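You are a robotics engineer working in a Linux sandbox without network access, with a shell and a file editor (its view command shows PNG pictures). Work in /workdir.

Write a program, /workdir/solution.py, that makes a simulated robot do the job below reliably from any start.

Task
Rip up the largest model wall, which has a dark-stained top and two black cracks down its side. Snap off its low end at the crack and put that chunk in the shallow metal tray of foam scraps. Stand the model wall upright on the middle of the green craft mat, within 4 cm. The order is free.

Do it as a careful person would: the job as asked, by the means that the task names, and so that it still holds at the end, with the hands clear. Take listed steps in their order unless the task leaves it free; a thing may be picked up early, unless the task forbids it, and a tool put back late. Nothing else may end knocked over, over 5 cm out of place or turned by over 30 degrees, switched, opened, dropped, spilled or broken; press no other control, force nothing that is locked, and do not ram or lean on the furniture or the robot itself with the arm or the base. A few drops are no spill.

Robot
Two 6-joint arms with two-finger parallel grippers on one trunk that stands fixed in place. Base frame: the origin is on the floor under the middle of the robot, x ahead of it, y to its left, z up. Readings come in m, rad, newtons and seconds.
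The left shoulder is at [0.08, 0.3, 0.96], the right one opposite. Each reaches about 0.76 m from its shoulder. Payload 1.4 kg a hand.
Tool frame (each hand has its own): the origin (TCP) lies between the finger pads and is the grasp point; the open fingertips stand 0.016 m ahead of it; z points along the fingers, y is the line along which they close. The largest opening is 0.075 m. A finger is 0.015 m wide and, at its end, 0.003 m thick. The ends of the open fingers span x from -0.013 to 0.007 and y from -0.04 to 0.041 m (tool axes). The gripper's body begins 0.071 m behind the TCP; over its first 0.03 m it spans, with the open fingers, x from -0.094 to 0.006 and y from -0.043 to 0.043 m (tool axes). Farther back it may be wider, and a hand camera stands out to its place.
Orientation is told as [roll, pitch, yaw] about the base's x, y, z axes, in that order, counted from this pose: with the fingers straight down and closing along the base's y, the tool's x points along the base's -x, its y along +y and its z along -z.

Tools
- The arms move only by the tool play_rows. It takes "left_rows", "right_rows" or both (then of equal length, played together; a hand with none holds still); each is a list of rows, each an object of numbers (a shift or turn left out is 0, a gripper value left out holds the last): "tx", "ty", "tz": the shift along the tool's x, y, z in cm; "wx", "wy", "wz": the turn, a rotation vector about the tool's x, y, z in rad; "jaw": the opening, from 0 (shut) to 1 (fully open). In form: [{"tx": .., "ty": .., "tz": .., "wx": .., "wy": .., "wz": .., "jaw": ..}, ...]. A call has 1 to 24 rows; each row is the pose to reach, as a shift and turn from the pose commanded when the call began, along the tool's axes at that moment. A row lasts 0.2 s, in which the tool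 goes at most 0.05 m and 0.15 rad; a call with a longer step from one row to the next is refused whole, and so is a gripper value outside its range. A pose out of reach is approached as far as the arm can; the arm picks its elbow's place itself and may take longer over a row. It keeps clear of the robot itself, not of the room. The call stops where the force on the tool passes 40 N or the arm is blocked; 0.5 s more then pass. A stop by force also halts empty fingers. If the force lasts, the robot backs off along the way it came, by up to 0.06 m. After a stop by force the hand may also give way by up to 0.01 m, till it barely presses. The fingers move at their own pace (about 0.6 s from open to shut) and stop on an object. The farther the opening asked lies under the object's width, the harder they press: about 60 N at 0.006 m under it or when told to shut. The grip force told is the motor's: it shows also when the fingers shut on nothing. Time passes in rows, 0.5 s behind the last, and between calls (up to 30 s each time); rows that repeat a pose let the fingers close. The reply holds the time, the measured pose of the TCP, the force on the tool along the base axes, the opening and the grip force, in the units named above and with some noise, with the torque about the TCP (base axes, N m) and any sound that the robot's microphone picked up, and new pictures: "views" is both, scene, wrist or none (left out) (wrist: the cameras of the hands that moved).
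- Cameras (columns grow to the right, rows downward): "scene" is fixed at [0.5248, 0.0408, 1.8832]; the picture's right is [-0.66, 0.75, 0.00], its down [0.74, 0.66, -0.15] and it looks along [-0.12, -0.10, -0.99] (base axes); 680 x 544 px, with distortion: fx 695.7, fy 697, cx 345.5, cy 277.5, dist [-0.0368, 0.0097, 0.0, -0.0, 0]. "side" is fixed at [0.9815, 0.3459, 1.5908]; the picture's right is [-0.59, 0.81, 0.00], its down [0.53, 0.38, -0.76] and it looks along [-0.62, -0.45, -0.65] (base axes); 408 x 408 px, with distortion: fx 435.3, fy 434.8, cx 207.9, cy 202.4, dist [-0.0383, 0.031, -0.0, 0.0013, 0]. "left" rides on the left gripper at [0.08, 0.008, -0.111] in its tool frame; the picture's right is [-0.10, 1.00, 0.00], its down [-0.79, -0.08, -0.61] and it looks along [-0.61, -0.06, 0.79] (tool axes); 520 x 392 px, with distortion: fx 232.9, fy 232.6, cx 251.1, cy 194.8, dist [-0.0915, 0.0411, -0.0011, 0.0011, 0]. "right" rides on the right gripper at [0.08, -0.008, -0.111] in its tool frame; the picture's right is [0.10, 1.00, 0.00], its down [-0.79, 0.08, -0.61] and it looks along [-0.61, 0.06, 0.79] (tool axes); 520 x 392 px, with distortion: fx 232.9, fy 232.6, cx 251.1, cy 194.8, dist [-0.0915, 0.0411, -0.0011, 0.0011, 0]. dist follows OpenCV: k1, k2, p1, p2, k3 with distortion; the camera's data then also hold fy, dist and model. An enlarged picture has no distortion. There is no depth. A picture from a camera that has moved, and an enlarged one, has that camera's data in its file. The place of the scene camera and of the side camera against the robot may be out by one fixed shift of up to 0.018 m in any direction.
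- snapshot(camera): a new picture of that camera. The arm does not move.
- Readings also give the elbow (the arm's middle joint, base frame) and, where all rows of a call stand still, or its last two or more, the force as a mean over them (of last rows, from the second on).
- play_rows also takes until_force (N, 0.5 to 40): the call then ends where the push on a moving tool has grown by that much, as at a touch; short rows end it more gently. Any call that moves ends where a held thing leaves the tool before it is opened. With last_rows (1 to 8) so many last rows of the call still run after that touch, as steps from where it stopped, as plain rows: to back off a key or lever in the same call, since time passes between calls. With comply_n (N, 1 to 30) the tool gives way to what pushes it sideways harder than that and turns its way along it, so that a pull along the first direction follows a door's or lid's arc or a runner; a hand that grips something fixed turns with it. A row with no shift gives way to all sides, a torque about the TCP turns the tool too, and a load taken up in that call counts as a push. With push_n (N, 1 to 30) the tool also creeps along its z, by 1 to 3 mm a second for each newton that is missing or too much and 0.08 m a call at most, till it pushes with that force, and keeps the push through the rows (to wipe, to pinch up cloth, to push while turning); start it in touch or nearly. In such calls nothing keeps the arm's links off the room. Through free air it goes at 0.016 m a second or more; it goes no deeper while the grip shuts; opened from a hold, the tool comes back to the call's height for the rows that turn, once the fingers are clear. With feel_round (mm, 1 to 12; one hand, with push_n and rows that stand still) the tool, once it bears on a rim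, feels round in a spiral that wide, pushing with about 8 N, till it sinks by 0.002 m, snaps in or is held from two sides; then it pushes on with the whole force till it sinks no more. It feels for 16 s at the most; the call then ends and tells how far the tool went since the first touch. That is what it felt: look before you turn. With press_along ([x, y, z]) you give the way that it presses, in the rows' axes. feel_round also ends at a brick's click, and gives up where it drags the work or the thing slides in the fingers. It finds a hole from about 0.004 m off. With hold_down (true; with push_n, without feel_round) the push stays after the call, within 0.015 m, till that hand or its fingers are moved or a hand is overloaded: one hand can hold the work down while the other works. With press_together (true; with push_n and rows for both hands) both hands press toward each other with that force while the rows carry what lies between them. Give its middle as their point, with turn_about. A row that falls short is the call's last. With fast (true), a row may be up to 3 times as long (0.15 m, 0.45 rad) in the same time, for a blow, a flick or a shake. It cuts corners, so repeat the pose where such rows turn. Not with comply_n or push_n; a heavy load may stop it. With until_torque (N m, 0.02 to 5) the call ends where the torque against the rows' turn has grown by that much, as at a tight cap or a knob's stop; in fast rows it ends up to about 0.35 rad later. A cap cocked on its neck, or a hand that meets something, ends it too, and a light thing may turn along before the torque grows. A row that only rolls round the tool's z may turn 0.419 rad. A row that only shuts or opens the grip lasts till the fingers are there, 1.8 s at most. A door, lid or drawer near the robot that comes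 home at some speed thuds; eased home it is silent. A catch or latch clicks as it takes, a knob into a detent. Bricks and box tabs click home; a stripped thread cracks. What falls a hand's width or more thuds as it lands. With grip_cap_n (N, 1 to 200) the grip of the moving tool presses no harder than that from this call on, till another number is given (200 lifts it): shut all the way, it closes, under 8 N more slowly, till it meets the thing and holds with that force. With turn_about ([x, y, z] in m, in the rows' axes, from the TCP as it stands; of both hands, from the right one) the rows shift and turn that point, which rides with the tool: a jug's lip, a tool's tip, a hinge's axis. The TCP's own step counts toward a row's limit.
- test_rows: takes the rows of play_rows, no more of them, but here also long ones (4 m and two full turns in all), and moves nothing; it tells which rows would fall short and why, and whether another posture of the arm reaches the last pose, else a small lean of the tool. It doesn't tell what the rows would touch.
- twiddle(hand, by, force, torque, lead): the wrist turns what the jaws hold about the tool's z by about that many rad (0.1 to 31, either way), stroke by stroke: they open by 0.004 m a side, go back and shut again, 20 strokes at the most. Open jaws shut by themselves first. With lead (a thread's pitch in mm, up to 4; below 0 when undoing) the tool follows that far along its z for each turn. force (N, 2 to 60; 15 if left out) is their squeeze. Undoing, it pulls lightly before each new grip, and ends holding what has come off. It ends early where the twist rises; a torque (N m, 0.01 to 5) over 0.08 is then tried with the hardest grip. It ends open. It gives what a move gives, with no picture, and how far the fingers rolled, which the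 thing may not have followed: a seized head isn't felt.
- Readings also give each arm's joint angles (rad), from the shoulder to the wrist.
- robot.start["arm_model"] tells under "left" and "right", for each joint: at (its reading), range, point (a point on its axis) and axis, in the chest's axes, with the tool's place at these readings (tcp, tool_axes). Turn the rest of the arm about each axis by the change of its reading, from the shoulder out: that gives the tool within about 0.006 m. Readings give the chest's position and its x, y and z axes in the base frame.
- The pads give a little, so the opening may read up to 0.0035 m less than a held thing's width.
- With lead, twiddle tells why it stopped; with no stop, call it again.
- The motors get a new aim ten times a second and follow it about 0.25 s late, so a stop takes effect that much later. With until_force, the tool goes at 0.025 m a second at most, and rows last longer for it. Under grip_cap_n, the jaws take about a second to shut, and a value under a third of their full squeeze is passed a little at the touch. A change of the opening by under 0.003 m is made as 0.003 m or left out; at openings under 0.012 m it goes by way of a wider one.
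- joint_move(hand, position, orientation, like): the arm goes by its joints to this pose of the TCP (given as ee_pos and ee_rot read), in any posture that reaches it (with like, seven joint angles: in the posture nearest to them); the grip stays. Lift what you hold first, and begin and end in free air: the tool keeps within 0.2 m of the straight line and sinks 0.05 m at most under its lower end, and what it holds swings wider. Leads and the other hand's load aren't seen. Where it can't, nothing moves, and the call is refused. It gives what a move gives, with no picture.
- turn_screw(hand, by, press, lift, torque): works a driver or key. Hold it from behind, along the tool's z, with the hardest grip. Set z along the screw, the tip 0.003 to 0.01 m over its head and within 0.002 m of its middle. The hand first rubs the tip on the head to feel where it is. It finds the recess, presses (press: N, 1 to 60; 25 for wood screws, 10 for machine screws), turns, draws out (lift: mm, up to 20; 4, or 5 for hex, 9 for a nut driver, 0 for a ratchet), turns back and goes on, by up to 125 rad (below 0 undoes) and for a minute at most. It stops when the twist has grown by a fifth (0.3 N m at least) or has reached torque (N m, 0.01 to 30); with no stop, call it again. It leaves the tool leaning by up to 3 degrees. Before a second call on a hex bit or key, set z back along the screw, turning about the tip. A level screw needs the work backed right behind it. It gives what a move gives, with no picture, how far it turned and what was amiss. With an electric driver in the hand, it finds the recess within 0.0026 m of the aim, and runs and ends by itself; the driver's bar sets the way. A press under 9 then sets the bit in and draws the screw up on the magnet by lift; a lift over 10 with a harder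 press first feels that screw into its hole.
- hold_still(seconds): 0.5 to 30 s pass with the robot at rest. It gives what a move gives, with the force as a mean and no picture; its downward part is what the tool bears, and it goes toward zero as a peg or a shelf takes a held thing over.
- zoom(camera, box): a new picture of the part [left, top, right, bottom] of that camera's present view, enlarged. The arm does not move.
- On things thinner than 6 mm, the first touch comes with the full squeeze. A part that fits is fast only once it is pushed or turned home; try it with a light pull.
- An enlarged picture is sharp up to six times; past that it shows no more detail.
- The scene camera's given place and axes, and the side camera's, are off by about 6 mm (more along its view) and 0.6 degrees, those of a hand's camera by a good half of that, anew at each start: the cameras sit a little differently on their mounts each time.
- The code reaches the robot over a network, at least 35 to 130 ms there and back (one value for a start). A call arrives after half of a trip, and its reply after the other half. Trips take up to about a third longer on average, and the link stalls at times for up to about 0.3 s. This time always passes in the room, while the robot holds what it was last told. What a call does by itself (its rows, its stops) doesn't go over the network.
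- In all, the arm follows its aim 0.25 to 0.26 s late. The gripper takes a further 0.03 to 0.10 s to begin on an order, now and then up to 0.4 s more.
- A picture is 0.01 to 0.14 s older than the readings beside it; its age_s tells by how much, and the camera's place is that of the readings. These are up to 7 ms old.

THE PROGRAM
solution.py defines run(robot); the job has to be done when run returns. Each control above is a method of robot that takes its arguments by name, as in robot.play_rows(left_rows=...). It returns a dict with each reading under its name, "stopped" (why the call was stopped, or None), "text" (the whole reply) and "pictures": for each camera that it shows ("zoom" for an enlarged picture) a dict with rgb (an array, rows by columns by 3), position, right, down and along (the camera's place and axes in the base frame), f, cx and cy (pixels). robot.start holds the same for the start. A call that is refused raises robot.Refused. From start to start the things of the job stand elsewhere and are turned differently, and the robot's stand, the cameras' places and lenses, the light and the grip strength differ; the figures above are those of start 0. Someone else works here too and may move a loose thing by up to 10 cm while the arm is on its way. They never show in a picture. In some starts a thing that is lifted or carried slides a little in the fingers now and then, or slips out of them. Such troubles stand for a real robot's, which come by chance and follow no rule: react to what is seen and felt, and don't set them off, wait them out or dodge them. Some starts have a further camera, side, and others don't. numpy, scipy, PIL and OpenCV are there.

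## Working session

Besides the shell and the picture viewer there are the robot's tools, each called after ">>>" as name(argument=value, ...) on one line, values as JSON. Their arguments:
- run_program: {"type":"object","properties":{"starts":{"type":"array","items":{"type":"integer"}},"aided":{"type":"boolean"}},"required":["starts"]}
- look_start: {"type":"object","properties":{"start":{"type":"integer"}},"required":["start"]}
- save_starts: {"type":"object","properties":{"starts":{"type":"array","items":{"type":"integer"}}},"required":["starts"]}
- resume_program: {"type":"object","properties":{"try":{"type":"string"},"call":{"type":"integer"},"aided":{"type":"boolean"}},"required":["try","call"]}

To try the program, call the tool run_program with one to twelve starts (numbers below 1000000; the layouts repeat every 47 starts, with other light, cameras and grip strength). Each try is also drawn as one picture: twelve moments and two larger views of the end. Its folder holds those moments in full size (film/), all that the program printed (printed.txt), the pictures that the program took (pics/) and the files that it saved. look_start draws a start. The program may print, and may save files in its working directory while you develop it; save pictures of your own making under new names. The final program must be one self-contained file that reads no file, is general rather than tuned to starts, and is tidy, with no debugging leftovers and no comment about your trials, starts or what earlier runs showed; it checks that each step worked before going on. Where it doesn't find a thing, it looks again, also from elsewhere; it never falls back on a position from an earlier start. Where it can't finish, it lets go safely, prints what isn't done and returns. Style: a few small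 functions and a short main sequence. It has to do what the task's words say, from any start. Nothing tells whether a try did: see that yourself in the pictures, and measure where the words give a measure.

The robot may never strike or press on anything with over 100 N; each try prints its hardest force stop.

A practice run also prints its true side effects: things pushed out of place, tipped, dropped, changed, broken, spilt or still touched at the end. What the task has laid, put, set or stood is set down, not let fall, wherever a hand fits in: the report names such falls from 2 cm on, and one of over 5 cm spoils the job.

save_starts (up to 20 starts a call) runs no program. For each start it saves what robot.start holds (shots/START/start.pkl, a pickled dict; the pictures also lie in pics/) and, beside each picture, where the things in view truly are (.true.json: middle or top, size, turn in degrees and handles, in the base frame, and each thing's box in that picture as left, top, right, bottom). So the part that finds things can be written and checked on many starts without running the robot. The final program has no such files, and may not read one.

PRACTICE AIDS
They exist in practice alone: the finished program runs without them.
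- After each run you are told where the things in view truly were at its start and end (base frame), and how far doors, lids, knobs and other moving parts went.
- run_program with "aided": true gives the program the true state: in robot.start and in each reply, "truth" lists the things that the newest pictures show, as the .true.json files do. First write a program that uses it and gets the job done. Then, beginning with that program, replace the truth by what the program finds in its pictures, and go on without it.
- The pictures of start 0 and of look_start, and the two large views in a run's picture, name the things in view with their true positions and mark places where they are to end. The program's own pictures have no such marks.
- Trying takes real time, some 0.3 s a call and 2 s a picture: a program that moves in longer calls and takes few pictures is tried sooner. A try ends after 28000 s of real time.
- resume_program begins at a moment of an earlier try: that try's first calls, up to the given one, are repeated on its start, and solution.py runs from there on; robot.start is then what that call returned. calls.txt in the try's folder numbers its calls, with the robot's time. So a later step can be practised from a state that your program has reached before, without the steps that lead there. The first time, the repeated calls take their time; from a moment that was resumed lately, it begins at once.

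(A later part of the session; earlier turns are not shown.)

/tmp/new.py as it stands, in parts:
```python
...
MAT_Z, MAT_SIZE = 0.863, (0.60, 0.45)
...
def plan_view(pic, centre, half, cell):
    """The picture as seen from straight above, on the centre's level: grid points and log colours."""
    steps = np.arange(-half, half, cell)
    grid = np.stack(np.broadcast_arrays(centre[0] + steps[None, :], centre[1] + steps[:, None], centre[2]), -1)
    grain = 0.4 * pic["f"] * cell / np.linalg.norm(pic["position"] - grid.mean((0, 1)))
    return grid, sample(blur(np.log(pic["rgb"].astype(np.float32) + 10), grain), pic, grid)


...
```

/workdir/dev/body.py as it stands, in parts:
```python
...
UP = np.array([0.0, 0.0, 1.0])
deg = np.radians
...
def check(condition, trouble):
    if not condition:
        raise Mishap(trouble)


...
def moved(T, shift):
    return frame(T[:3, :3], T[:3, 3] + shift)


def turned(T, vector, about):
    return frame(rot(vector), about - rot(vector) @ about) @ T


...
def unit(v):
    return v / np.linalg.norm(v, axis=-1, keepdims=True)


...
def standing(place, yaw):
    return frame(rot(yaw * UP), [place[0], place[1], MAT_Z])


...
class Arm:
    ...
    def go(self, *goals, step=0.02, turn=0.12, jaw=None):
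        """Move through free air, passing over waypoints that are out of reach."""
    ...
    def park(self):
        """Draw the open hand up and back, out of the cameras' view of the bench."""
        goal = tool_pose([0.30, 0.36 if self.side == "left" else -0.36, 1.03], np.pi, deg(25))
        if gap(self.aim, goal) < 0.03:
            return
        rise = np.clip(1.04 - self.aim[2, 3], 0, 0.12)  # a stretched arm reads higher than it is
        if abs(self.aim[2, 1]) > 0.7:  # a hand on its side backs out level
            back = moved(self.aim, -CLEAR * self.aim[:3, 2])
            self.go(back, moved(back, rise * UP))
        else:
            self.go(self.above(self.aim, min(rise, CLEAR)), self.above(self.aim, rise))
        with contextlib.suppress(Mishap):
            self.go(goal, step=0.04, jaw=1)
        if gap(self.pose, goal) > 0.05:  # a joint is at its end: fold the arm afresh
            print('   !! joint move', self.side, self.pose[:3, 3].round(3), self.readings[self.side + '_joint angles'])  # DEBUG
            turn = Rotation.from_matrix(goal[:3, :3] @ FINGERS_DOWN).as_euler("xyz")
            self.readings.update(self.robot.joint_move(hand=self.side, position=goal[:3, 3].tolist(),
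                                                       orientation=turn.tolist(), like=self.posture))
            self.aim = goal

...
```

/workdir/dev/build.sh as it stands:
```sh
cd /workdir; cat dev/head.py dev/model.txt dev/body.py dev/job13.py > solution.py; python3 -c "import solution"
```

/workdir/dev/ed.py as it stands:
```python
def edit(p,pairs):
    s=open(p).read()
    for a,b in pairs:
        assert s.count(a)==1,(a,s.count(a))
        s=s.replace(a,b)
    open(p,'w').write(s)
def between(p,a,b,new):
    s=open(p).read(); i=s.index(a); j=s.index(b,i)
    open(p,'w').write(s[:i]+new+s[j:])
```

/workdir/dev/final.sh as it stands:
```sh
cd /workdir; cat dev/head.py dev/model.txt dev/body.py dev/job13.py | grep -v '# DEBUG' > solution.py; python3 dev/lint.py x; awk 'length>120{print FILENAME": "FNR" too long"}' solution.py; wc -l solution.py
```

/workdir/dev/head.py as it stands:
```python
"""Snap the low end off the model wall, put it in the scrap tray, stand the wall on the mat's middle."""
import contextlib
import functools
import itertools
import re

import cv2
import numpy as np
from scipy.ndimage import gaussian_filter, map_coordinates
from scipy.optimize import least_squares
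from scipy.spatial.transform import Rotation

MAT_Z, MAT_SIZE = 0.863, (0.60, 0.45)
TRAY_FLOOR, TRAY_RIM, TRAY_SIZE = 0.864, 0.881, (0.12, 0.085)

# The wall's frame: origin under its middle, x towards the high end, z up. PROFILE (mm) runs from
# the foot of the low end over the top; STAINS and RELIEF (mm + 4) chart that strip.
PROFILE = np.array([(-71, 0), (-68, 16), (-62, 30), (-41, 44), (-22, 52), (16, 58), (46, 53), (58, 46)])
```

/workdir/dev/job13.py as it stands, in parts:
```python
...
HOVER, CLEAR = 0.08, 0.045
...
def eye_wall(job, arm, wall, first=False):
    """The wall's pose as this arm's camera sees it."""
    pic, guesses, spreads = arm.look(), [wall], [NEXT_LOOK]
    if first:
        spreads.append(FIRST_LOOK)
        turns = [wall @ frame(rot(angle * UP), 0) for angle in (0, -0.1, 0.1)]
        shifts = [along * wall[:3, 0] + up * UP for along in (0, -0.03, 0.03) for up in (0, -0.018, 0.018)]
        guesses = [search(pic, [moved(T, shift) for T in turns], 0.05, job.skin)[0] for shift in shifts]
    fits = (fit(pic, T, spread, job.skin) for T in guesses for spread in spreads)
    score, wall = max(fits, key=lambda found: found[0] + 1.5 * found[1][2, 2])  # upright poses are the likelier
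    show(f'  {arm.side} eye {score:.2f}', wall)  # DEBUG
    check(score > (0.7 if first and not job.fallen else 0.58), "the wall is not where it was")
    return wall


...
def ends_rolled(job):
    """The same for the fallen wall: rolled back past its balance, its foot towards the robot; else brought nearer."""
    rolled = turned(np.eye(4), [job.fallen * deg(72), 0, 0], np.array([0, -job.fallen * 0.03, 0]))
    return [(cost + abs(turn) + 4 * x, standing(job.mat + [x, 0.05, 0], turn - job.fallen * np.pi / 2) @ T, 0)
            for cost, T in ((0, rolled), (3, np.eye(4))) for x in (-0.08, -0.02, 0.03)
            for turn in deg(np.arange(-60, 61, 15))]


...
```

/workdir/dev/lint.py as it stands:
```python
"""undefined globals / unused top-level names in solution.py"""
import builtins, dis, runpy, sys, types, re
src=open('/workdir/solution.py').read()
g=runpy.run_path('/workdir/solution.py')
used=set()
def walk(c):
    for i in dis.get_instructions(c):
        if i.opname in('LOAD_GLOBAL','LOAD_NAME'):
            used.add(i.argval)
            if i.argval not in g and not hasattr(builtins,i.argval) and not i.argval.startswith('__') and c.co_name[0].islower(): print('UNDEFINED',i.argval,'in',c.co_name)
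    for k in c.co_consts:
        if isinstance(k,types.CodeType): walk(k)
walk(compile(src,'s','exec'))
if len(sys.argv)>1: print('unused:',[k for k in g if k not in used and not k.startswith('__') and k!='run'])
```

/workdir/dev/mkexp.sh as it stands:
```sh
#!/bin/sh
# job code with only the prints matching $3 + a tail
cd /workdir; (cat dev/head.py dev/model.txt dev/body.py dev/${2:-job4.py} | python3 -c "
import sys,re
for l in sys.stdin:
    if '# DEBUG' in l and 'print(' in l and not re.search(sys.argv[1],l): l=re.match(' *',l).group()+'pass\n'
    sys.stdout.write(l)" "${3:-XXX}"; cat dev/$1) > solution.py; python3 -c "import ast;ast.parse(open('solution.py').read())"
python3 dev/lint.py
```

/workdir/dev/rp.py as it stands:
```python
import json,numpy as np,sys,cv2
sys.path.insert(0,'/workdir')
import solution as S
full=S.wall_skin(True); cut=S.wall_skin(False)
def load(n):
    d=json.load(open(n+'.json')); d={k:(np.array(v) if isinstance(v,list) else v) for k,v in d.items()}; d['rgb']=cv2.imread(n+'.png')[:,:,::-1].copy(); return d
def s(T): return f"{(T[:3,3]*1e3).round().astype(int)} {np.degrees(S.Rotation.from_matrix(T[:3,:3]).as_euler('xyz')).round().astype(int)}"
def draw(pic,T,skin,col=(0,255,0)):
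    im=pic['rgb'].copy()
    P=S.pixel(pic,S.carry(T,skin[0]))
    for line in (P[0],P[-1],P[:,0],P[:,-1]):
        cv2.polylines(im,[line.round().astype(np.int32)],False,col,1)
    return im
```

View /workdir/dev/tmp.png

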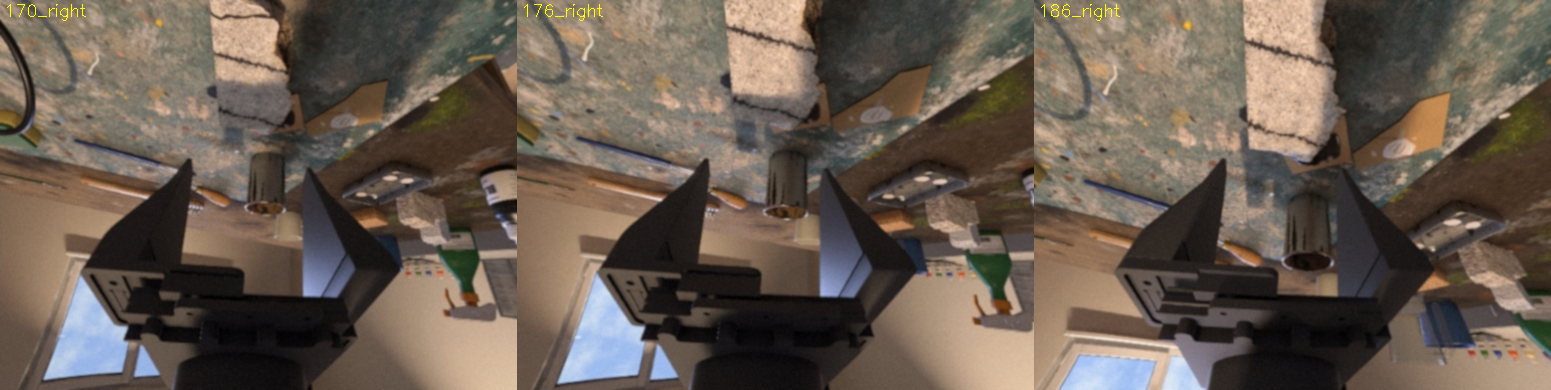

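```bash
cd /workdir && python3 - <<'E'
import glob,cv2,numpy as np,json
import sys; sys.path.insert(0,'dev')
from rp import *
fs=sorted(glob.glob('runs/085_start141/pics/*_scene.png'))
ims=[]
for f in fs:
    pic=load(f[:-4])
    grid,view=S.plan_view(pic,np.array([0.46,-0.21,0.863]),0.2,0.002)
    im=np.nan_to_num(np.exp(view)-10).clip(0,255).astype(np.uint8)[::-1,:,::-1].copy()
    cv2.putText(im,f[-13:-10],(3,14),0,0.5,(0,255,255),1); ims.append(im)
while len(ims)%8: ims.append(0*ims[0])
cv2.imwrite('dev/tmp.png',np.vstack([np.hstack(ims[i:i+8]) for i in range(0,len(ims),8)]))
E
grep -v "out of reach" runs/085_start141/log.txt | cut -c1-170 | grep -E "plan|RESULT|!!|^wall|gripped" | tail -14
```

```text
wall 1.00 [ 473 -197  863] [ 0  0 90]
plan right [180  30] -0.12 take lean 0 askew -0 put lean -48 heading 243
   gripped 0.0361
   !! 511.6 ['right'] ['stopped in row 7 (right hand): the held thing left the tool; the commanded pose is now the measured one']
RESULT trouble 0 stopped in row 7 (right hand): the held thing left the tool;
wall 1.00 [ 468 -192  863] [ 0  0 88]
wall 1.00 [ 468 -192  863] [ 0  0 88]
plan right [180  45] -0.03 take lean -0 askew -0 put lean -48 heading 257
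   gripped 0.0361
wall 1.00 [ 470 -141  862] [-1 -1 46]
plan right [180  30] 0.25 take lean -0 askew 0 put lean 70 heading 62
   gripped 0.0615
wall 1.00 [ 480 -167  862] [   1    1 -124]
RESULT 70 True lean 70 tilt 30 width 61.5 high 17 side 1 -> 1
```

View /workdir/dev/tmp.png

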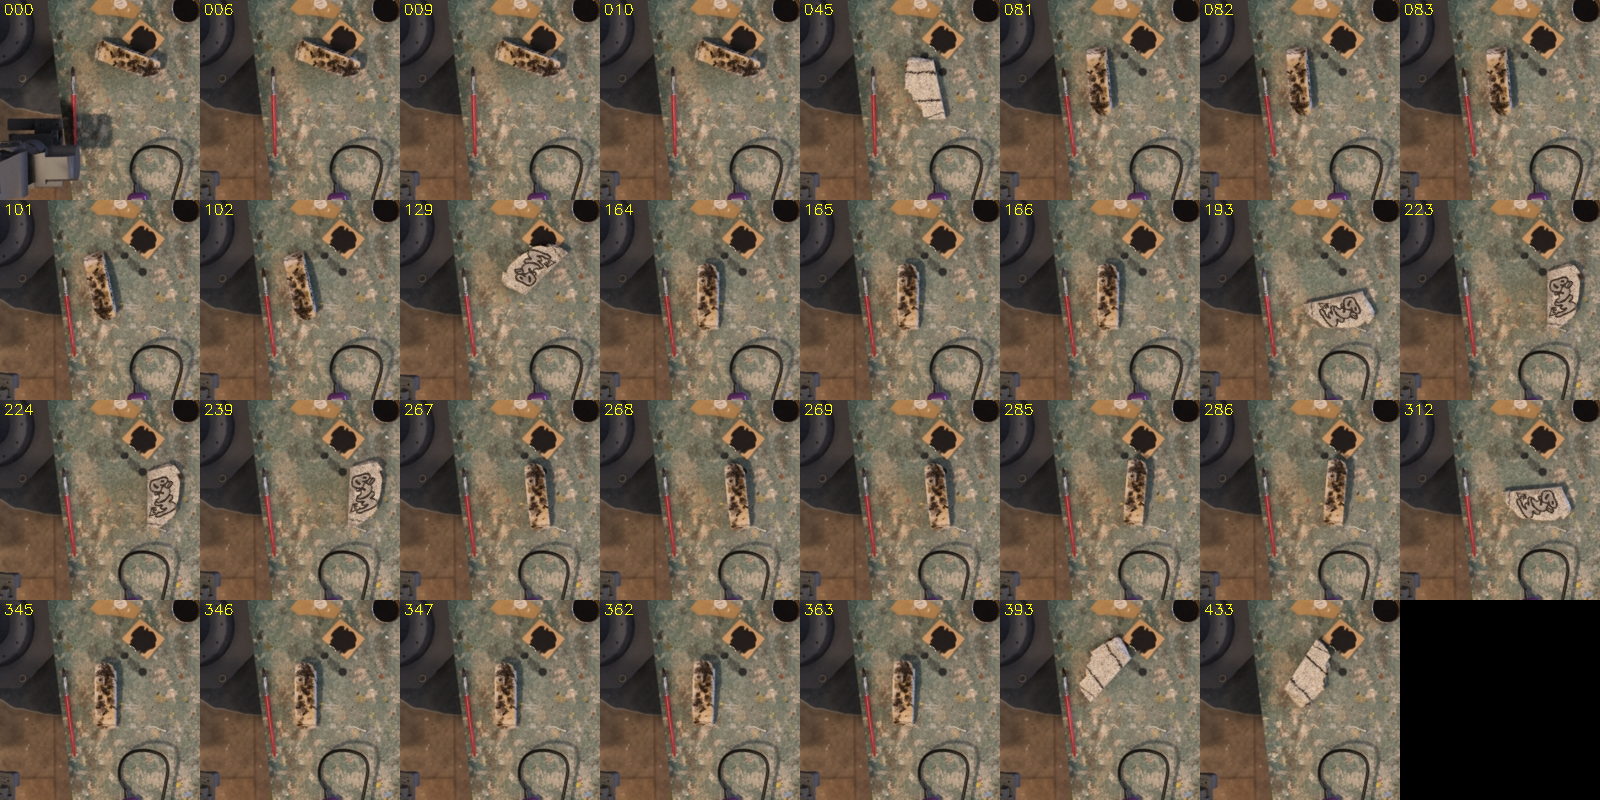

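```bash
cd /workdir && cp dev/job13.py dev/job13_a.py && python3 - <<'E'
import sys; sys.path.insert(0,'dev')
from ed import edit
edit('dev/job13.py',[
('''    rolled = turned(np.eye(4), [job.fallen * deg(72), 0, 0], np.array([0, -job.fallen * 0.03, 0]))
    return [(cost + abs(turn) + 4 * x, standing(job.mat + [x, 0.05, 0], turn - job.fallen * np.pi / 2) @ T, 0)
            for cost, T in ((0, rolled), (3, np.eye(4))) for x in (-0.08, -0.02, 0.03)
            for turn in deg(np.arange(-60, 61, 15))]
''','''    rolled = turned(np.eye(4), [job.fallen * deg(64), 0, 0], np.array([0, -job.fallen * 0.03, 0]))
    return [(cost + abs(turn), standing(job.mat + [x, 0.05, 0], turn - job.fallen * np.pi / 2) @ T, 0)
            for cost, x, T in ((0, -0.03, rolled), (0.3, 0.01, rolled), (3, -0.08, np.eye(4)), (3.3, -0.03, np.eye(4)))
            for turn in deg(np.arange(-60, 61, 15))]
'''),
('''    score, wall = max(fits, key=lambda found: found[0] + 1.5 * found[1][2, 2])  # upright poses are the likelier
''','''    on_mat = [(score, T) for score, T in fits if -0.03 < T[2, 3] - MAT_Z < 0.05]
    check(on_mat, "the wall is not where it was")
    score, wall = max(on_mat, key=lambda found: found[0] + 1.5 * found[1][2, 2])  # upright poses are the likelier
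''')])
edit('dev/body.py',[
('''            back = moved(self.aim, -CLEAR * self.aim[:3, 2])
            self.go(back, moved(back, rise * UP))
''','''            self.go(moved(self.aim, -CLEAR * unit(self.aim[:3, 2] * [1, 1, 0])), step=0.008)
            self.go(moved(self.aim, rise * UP))
''')])
E
sh dev/build.sh; cat dev/t_sim2.py
```

```text
import os; os.environ['OMP_NUM_THREADS']='1'
import sys; sys.path.insert(0,'/workdir/dev')
from rp import *
import pickle,types,time,glob,collections,multiprocessing as mp
start=pickle.load(open('shots/0/start.pkl','rb'))
def one(i):
    rng=np.random.default_rng(i); log=[]
    S.print=lambda *a: log.append(' '.join(str(x) for x in a[1:]))
    job=S.Job(types.SimpleNamespace(start=start))
    job.mat=np.r_[rng.choice([.562,.612,.662]),rng.uniform(-.254,-.154),.863]
    for a in job.arms: a.offset=rng.normal(0,.008,3)+[.005,0,.004]
    t=rng.random(); p=t*S.SPOT+(1-t)*S.MIDDLE+np.r_[rng.normal(0,.025,2),0]
    wall=S.standing(job.mat+p,rng.uniform(0,6.28)); job.fallen=rng.choice([-1,1])
    try: arm,grasp,put=S.plan_move(job,wall,S.ends_rolled(job))
    except S.Mishap as e: return f'{job.mat[:2].round(2)} {s(wall)} {job.fallen} {e}'
    return f'{job.mat[:2].round(2)} {s(wall)} {job.fallen} {log[-1]} at {(put[:2,3]-job.mat[:2]).round(2)} slack {arm.slack(S.moved(put,arm.offset)):.2f}'
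with mp.Pool(2) as P: print(*P.map(one,range(int(sys.argv[1])),1),sep='\n')
```

```bash
cd /workdir && timeout 550 python3 dev/t_sim2.py 40 | cut -c1-190
```

```text
[ 0.66 -0.23] [ 555 -186  863] [0 0 1] 1 right [180  30] -0.06 take lean 0 askew 0 put lean 64 heading 63 at [-0.08  0.04] slack 0.22
[ 0.61 -0.16] [ 543 -101  863] [   0    0 -166] 1 right [ 0 30] -0.01 take lean 0 askew 0 put lean -64 heading 297 at [-0.08  0.04] slack 0.50
[ 0.66 -0.22] [ 611 -169  863] [ 0  0 54] -1 right [180  45] -0.28 take lean 0 askew 0 put lean -64 heading 297 at [-0.07  0.07] slack 0.61
[ 0.66 -0.23] [ 642 -150  863] [   0    0 -174] -1 right [ 0 45] -0.30 take lean 0 askew 0 put lean 64 heading 63 at [-0.08  0.04] slack 0.40
[ 0.66 -0.2 ] [ 545 -109  863] [  0   0 172] 1 right [ 0 30] -0.01 take lean 0 askew 0 put lean -64 heading 297 at [-0.08  0.05] slack 0.60
[ 0.66 -0.17] [ 699 -157  863] [ 0  0 84] 1 the wall is out of reach
[ 0.61 -0.22] [ 621 -205  863] [ 0  0 -8] 1 right [180  30] -0.29 take lean 0 askew 0 put lean 64 heading 78 at [-0.07  0.03] slack 0.39
[ 0.66 -0.16] [534 -71 863] [  0   0 100] 1 right [180  45] -1.02 take lean 0 askew 10 put lean 64 heading 63 at [-0.07  0.03] slack 0.29
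[ 0.66 -0.16] [ 684 -121  863] [ 0  0 93] -1 the wall is out of reach
[ 0.61 -0.23] [ 590 -269  863] [ 0  0 23] 1 right [180  30] -0.29 take lean 0 askew 0 put lean 64 heading 78 at [-0.07  0.03] slack 0.42
[ 0.66 -0.23] [ 592 -207  863] [  0   0 122] 1 right [ 0 45] -0.98 take lean 0 askew 10 put lean -64 heading 297 at [-0.08  0.06] slack 0.57
[ 0.56 -0.2 ] [381 -70 863] [   0    0 -176] -1 right [ 0 15] -0.09 take lean 0 askew 0 put lean 64 heading 76 at [-0.08  0.05] slack 0.23
[ 0.61 -0.16] [510 -70 863] [   0    0 -165] -1 right [ 0 30] -0.31 take lean 0 askew 0 put lean 64 heading 78 at [-0.08  0.04] slack 0.33
[ 0.66 -0.17] [548 -66 863] [  0   0 -67] 1 left [180  45] -1.02 take lean 0 askew -0 put lean 64 heading 48 at [-0.08  0.04] slack 0.77
[ 0.56 -0.22] [ 475 -102  863] [ 0  0 23] 1 right [180  15] -0.10 take lean 0 askew -0 put lean 64 heading 76 at [-0.08  0.04] slack 0.20
[ 0.66 -0.17] [ 624 -139  863] [  0   0 -56] 1 right [180  45] -1.94 take lean 7 askew -10 put lean 64 heading 63 at [-0.07  0.03] slack 0.30
[ 0.61 -0.21] [ 571 -185  863] [   0    0 -111] 1 right [ 0 30] -0.71 take lean 0 askew -10 put lean -64 heading 297 at [-0.08  0.04] slack 0.48
[ 0.66 -0.24] [ 661 -288  863] [ 0  0 30] 1 right [180  45] -0.99 take lean 0 askew 10 put lean 64 heading 63 at [-0.07  0.03] slack 0.44
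[ 0.66 -0.18] [ 667 -155  863] [  0   0 -95] -1 the wall is out of reach
[ 0.61 -0.16] [ 581 -146  863] [  0   0 157] -1 right [ 0 30] -0.30 take lean 0 askew 0 put lean 64 heading 78 at [-0.08  0.04] slack 0.35
[ 0.66 -0.21] [ 588 -138  863] [ 0  0 97] -1 right [180  30] -3.02 take lean -14 askew 10 put lean -64 heading 297 at [-0.08  0.05] slack 0.61
[ 0.56 -0.19] [447 -83 863] [   0    0 -118] 1 right [ 0 30] -0.07 take lean 0 askew 0 put lean -64 heading 297 at [-0.08  0.05] slack 0.21
[ 0.66 -0.23] [ 640 -212  863] [ 0  0 18] -1 right [180  45] -0.28 take lean 0 askew -0 put lean -64 heading 297 at [-0.07  0.07] slack 0.58
[ 0.56 -0.19] [ 482 -109  863] [  0   0 126] 1 right [ 0 30] -0.06 take lean 0 askew 0 put lean -64 heading 297 at [-0.08  0.04] slack 0.22
[ 0.61 -0.21] [ 468 -135  863] [  0   0 -21] -1 right [180  30] -0.03 take lean 0 askew 0 put lean -64 heading 297 at [-0.08  0.06] slack 0.39
[ 0.61 -0.25] [ 646 -243  863] [  0   0 -30] -1 right [180  45] -0.31 take lean 0 askew 0 put lean -64 heading 297 at [-0.07  0.07] slack 0.35
[ 0.66 -0.23] [ 606 -171  863] [  0   0 123] -1 right [ 0 45] -1.93 take lean 7 askew 10 put lean 64 heading 63 at [-0.08  0.04] slack 0.37
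[ 0.56 -0.22] [ 491 -202  863] [ 0  0 65] 1 right [180  15] -0.08 take lean 0 askew 0 put lean 64 heading 76 at [-0.08  0.05] slack 0.29
[ 0.61 -0.17] [526 -85 863] [  0   0 -66] 1 left [180  45] -1.02 take lean 0 askew -0 put lean 64 heading 48 at [-0.08  0.04] slack 0.80
[ 0.66 -0.2 ] [ 645 -205  863] [   0    0 -138] -1 right [ 0 45] -1.01 take lean 0 askew -10 put lean 64 heading 63 at [-0.08  0.04] slack 0.34
[ 0.56 -0.21] [ 533 -168  863] [   0    0 -128] -1 right [ 0 15] -0.09 take lean 0 askew 0 put lean 64 heading 76 at [-0.08  0.06] slack 0.22
[ 0.61 -0.25] [ 450 -105  863] [ 0  0 -6] 1 right [180  30] -0.06 take lean 0 askew 0 put lean 64 heading 63 at [-0.08  0.05] slack 0.24
[ 0.66 -0.2 ] [ 518 -128  863] [   0    0 -165] -1 right [ 0 15] -0.08 take lean 0 askew 0 put lean 64 heading 76 at [-0.08  0.06] slack 0.27
[ 0.66 -0.2 ] [ 642 -200  863] [ 0  0 18] -1 right [180  45] -0.28 take lean 0 askew 0 put lean -64 heading 297 at [-0.07  0.07] slack 0.69
[ 0.56 -0.17] [474 -97 863] [   0    0 -116] -1 right [ 0 15] -0.10 take lean 0 askew 0 put lean 64 heading 76 at [-0.08  0.06] slack 0.15
[ 0.56 -0.21] [ 444 -132  863] [ 0  0 -8] -1 right [180  30] -0.05 take lean 0 askew -0 put lean -64 heading 297 at [-0.08  0.06] slack 0.29
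[ 0.61 -0.21] [ 584 -168  863] [  0   0 147] -1 right [ 0 45] -0.32 take lean 0 askew 0 put lean 64 heading 63 at [-0.08  0.04] slack 0.31
[ 0.56 -0.19] [ 576 -203  863] [   0    0 -108] 1 right [ 0 30] -0.06 take lean 0 askew 0 put lean -64 heading 297 at [-0.08  0.04] slack 0.22
[ 0.56 -0.23] [ 524 -180  863] [ 0  0 26] -1 right [180  30] -0.06 take lean 0 askew 0 put lean -64 heading 297 at [-0.08  0.06] slack 0.24
[ 0.66 -0.2 ] [ 539 -101  863] [   0    0 -123] 1 right [ 0 30] -0.01 take lean 0 askew 0 put lean -64 heading 297 at [-0.08  0.04] slack 0.60
```

```bash
cd /workdir && sh dev/mkexp.sh x11.py job13.py '.'
```

```text
(no output)
```

>>> run_program(starts=[141,154,156])

```text
start 141: the program ran to its end; ended at 289 s after 177 calls; force stops 0; side effects: none; picture: runs/086_start141/film.png
truly, at the start (base frame, m): cracked wall end middle [0.461, -0.107, 0.881], turned -20.0 degrees; scrap tray middle [0.518, 0.143, 0.871], turned 83.0 degrees; model wall middle [0.521, -0.131, 0.896], turned -20.0 degrees; middle of the craft mat top [0.612, -0.254, 0.863], turned 90.0 degrees; red paint brush middle [0.409, -0.232, 0.867], turned 91.0 degrees; white paint bottle middle [0.458, 0.308, 0.909], turned 77.0 degrees; black paint bottle middle [0.45, 0.25, 0.909], turned 65.0 degrees; grey paint bottle middle [0.45, 0.366, 0.909], turned 89.0 degrees; lid middle [0.458, 0.308, 0.953], turned 77.0 degrees; lid middle [0.45, 0.25, 0.953], turned 65.0 degrees; lid middle [0.45, 0.366, 0.953], turned 89.0 degrees; umber paint bottle middle [0.458, 0.424, 0.909], turned 101.0 degrees; lid middle [0.458, 0.424, 0.953], turned 101.0 degrees; ochre paint bottle middle [0.45, 0.482, 0.909], turned 113.0 degrees; lid middle [0.45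, 0.482, 0.953], turned 113.0 degrees; foam offcut middle [0.534, 0.181, 0.869], turned -7.0 degrees
truly, at the end (base frame, m): cracked wall end middle [0.671, -0.236, 0.88], turned 179.0 degrees; scrap tray middle [0.518, 0.143, 0.871], turned 83.0 degrees; model wall middle [0.606, -0.235, 0.895], turned 179.0 degrees; middle of the craft mat top [0.612, -0.254, 0.863], turned 90.0 degrees; lid middle [0.45, 0.366, 0.953], turned 89.0 degrees; lid middle [0.458, 0.308, 0.953], turned 77.0 degrees; lid middle [0.458, 0.424, 0.953], turned 101.0 degrees; grey paint bottle middle [0.45, 0.366, 0.909], turned 89.0 degrees; lid middle [0.45, 0.25, 0.953], turned 65.0 degrees; lid middle [0.45, 0.482, 0.953], turned 113.0 degrees; white paint bottle middle [0.458, 0.308, 0.909], turned 77.0 degrees; umber paint bottle middle [0.458, 0.424, 0.909], turned 101.0 degrees; black paint bottle middle [0.45, 0.25, 0.909], turned 65.0 degrees; ochre paint bottle middle [0.45, 0.482, 0.909], turned 113.0 degrees; red paint brush middle [0.4, -0.231, 0.867], turned 93.0 degrees; dryer heat switch middle [0.531, -0.424, 0.902], slid to 0.01 (shut 0.0, open 0.02)
truly, parts that move: dryer heat switch slides from 0 (shut) to 20 (open) mm: 10 at the start, 10 to 10 on the way, 10 at the end; dryer speed switch slides from 0 (shut) to 20 (open) mm: 0 at the start, 0 to 0 on the way, 0 at the end
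RESULT 0 135.8
RESULT 0 288.4

start 154: the program ran to its end; ended at 285 s after 173 calls; force stops 0; side effects: none; picture: runs/086_start154/film.png
truly, at the start (base frame, m): cracked wall end middle [0.598, -0.078, 0.88], turned -138.0 degrees; scrap tray middle [0.517, 0.207, 0.871], turned 11.0 degrees; model wall middle [0.55, -0.122, 0.895], turned -138.0 degrees; middle of the craft mat top [0.562, -0.204, 0.863], turned 90.0 degrees; black paint bottle middle [0.4, 0.3, 0.909], turned 65.0 degrees; foam offcut middle [0.48, 0.21, 0.869], turned -79.0 degrees; lid middle [0.4, 0.3, 0.953], turned 65.0 degrees; foam offcut middle [0.491, 0.182, 0.869], turned -79.0 degrees; dryer heat switch middle [0.481, -0.374, 0.902], slid to 0.01 (shut 0.0, open 0.02); red paint brush middle [0.359, -0.182, 0.867], turned 91.0 degrees; foam offcut middle [0.38, 0.082, 0.861], turned 140.0 degrees; white paint bottle middle [0.408, 0.358, 0.909], turned 77.0 degrees; dryer speed switch middle [0.487, -0.426, 0.91], slid to 0.0 (shut 0.0, open 0.02); lid middle [0.408, 0.358, 0.953], turned 77.0 degrees; foam offcut middle [0.558, 0.203, 0.869], turned -79.0 degrees; small model wall middle [0.52, 0.33, 0.889], turned -84.0 degrees
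truly, at the end (base frame, m): cracked wall end middle [0.623, -0.187, 0.88], turned -180.0 degrees; scrap tray middle [0.517, 0.207, 0.871], turned 11.0 degrees; model wall middle [0.559, -0.187, 0.895], turned -180.0 degrees; middle of the craft mat top [0.562, -0.204, 0.863], turned 90.0 degrees; lid middle [0.408, 0.358, 0.953], turned 77.0 degrees; lid middle [0.4, 0.416, 0.953], turned 89.0 degrees; lid middle [0.4, 0.3, 0.953], turned 65.0 degrees; white paint bottle middle [0.408, 0.358, 0.909], turned 77.0 degrees; grey paint bottle middle [0.4, 0.416, 0.909], turned 89.0 degrees; lid middle [0.408, 0.474, 0.953], turned 101.0 degrees; black paint bottle middle [0.4, 0.3, 0.909], turned 65.0 degrees; umber paint bottle middle [0.408, 0.474, 0.909], turned 101.0 degrees; dryer heat switch middle [0.469, -0.386, 0.902], slid to 0.01 (shut 0.0, open 0.02); lid middle [0.4, 0.532, 0.953], turned 113.0 degrees; ochre paint bottle middle [0.4, 0.532, 0.909], turned 113.0 degrees; red paint brush middle [0.359, -0.182, 0.867], turned 91.0 degrees
truly, parts that move: dryer heat switch slides from 0 (shut) to 20 (open) mm: 10 at the start, 10 to 10 on the way, 10 at the end; dryer speed switch slides from 0 (shut) to 20 (open) mm: 0 at the start, 0 to 0 on the way, 0 at the end
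RESULT 0 135.8
RESULT 0 284.4

start 156: the program ran to its end; ended at 235 s after 153 calls; force stops 0; side effects: none; picture: runs/086_start156/film.png
truly, at the start (base frame, m): cracked wall end middle [0.397, -0.17, 0.88], turned 6.0 degrees; scrap tray middle [0.47, 0.18, 0.871], turned 180.0 degrees; model wall middle [0.461, -0.164, 0.895], turned 6.0 degrees; middle of the craft mat top [0.562, -0.204, 0.863], turned 90.0 degrees; foam offcut middle [0.43, 0.191, 0.869], turned 90.0 degrees; black paint bottle middle [0.4, 0.3, 0.909], turned 65.0 degrees; lid middle [0.4, 0.3, 0.953], turned 65.0 degrees; dryer heat switch middle [0.481, -0.374, 0.902], slid to 0.01 (shut 0.0, open 0.02); foam offcut middle [0.5, 0.2, 0.869], turned 90.0 degrees; foam offcut middle [0.505, 0.17, 0.869], turned 90.0 degrees; red paint brush middle [0.359, -0.182, 0.867], turned 91.0 degrees; foam offcut middle [0.38, 0.082, 0.861], turned 140.0 degrees; white paint bottle middle [0.408, 0.358, 0.909], turned 77.0 degrees; dryer speed switch middle [0.487, -0.426, 0.91], slid to 0.0 (shut 0.0, open 0.02); lid middle [0.408, 0.358, 0.953], turned 77.0 degrees; small model wall middle [0.52, 0.33, 0.889], turned -84.0 degrees
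truly, at the end (base frame, m): cracked wall end middle [0.626, -0.19, 0.88], turned 178.0 degrees; scrap tray middle [0.47, 0.18, 0.871], turned 180.0 degrees; model wall middle [0.562, -0.188, 0.895], turned 178.0 degrees; middle of the craft mat top [0.562, -0.204, 0.863], turned 90.0 degrees; lid middle [0.408, 0.358, 0.953], turned 77.0 degrees; lid middle [0.4, 0.416, 0.953], turned 89.0 degrees; lid middle [0.4, 0.3, 0.953], turned 65.0 degrees; white paint bottle middle [0.408, 0.358, 0.909], turned 77.0 degrees; lid middle [0.408, 0.474, 0.953], turned 101.0 degrees; grey paint bottle middle [0.4, 0.416, 0.909], turned 89.0 degrees; black paint bottle middle [0.4, 0.3, 0.909], turned 65.0 degrees; umber paint bottle middle [0.408, 0.474, 0.909], turned 101.0 degrees; dryer heat switch middle [0.462, -0.394, 0.902], slid to 0.01 (shut 0.0, open 0.02); lid middle [0.4, 0.532, 0.953], turned 113.0 degrees; dryer speed switch middle [0.478, -0.444, 0.91], slid to 0.0 (shut 0.0, open 0.02); ochre paint bottle middle [0.4, 0.532, 0.909], turned 113.0 degrees
truly, parts that move: dryer heat switch slides from 0 (shut) to 20 (open) mm: 10 at the start, 10 to 10 on the way, 10 at the end; dryer speed switch slides from 0 (shut) to 20 (open) mm: 0 at the start, 0 to 0 on the way, 0 at the end
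Trouble: stopped in row 19 (right hand): the held thing left the tool; the commanded pose is now the measured one
RESULT 0 109.2
RESULT 0 235.0
```

```bash
cd /workdir && sh dev/final.sh && cp solution.py dev/sol_087.py && grep -n "DEBUG\|open(" solution.py; python3 -c "import solution"
```

```text
unused: []
935 solution.py
```

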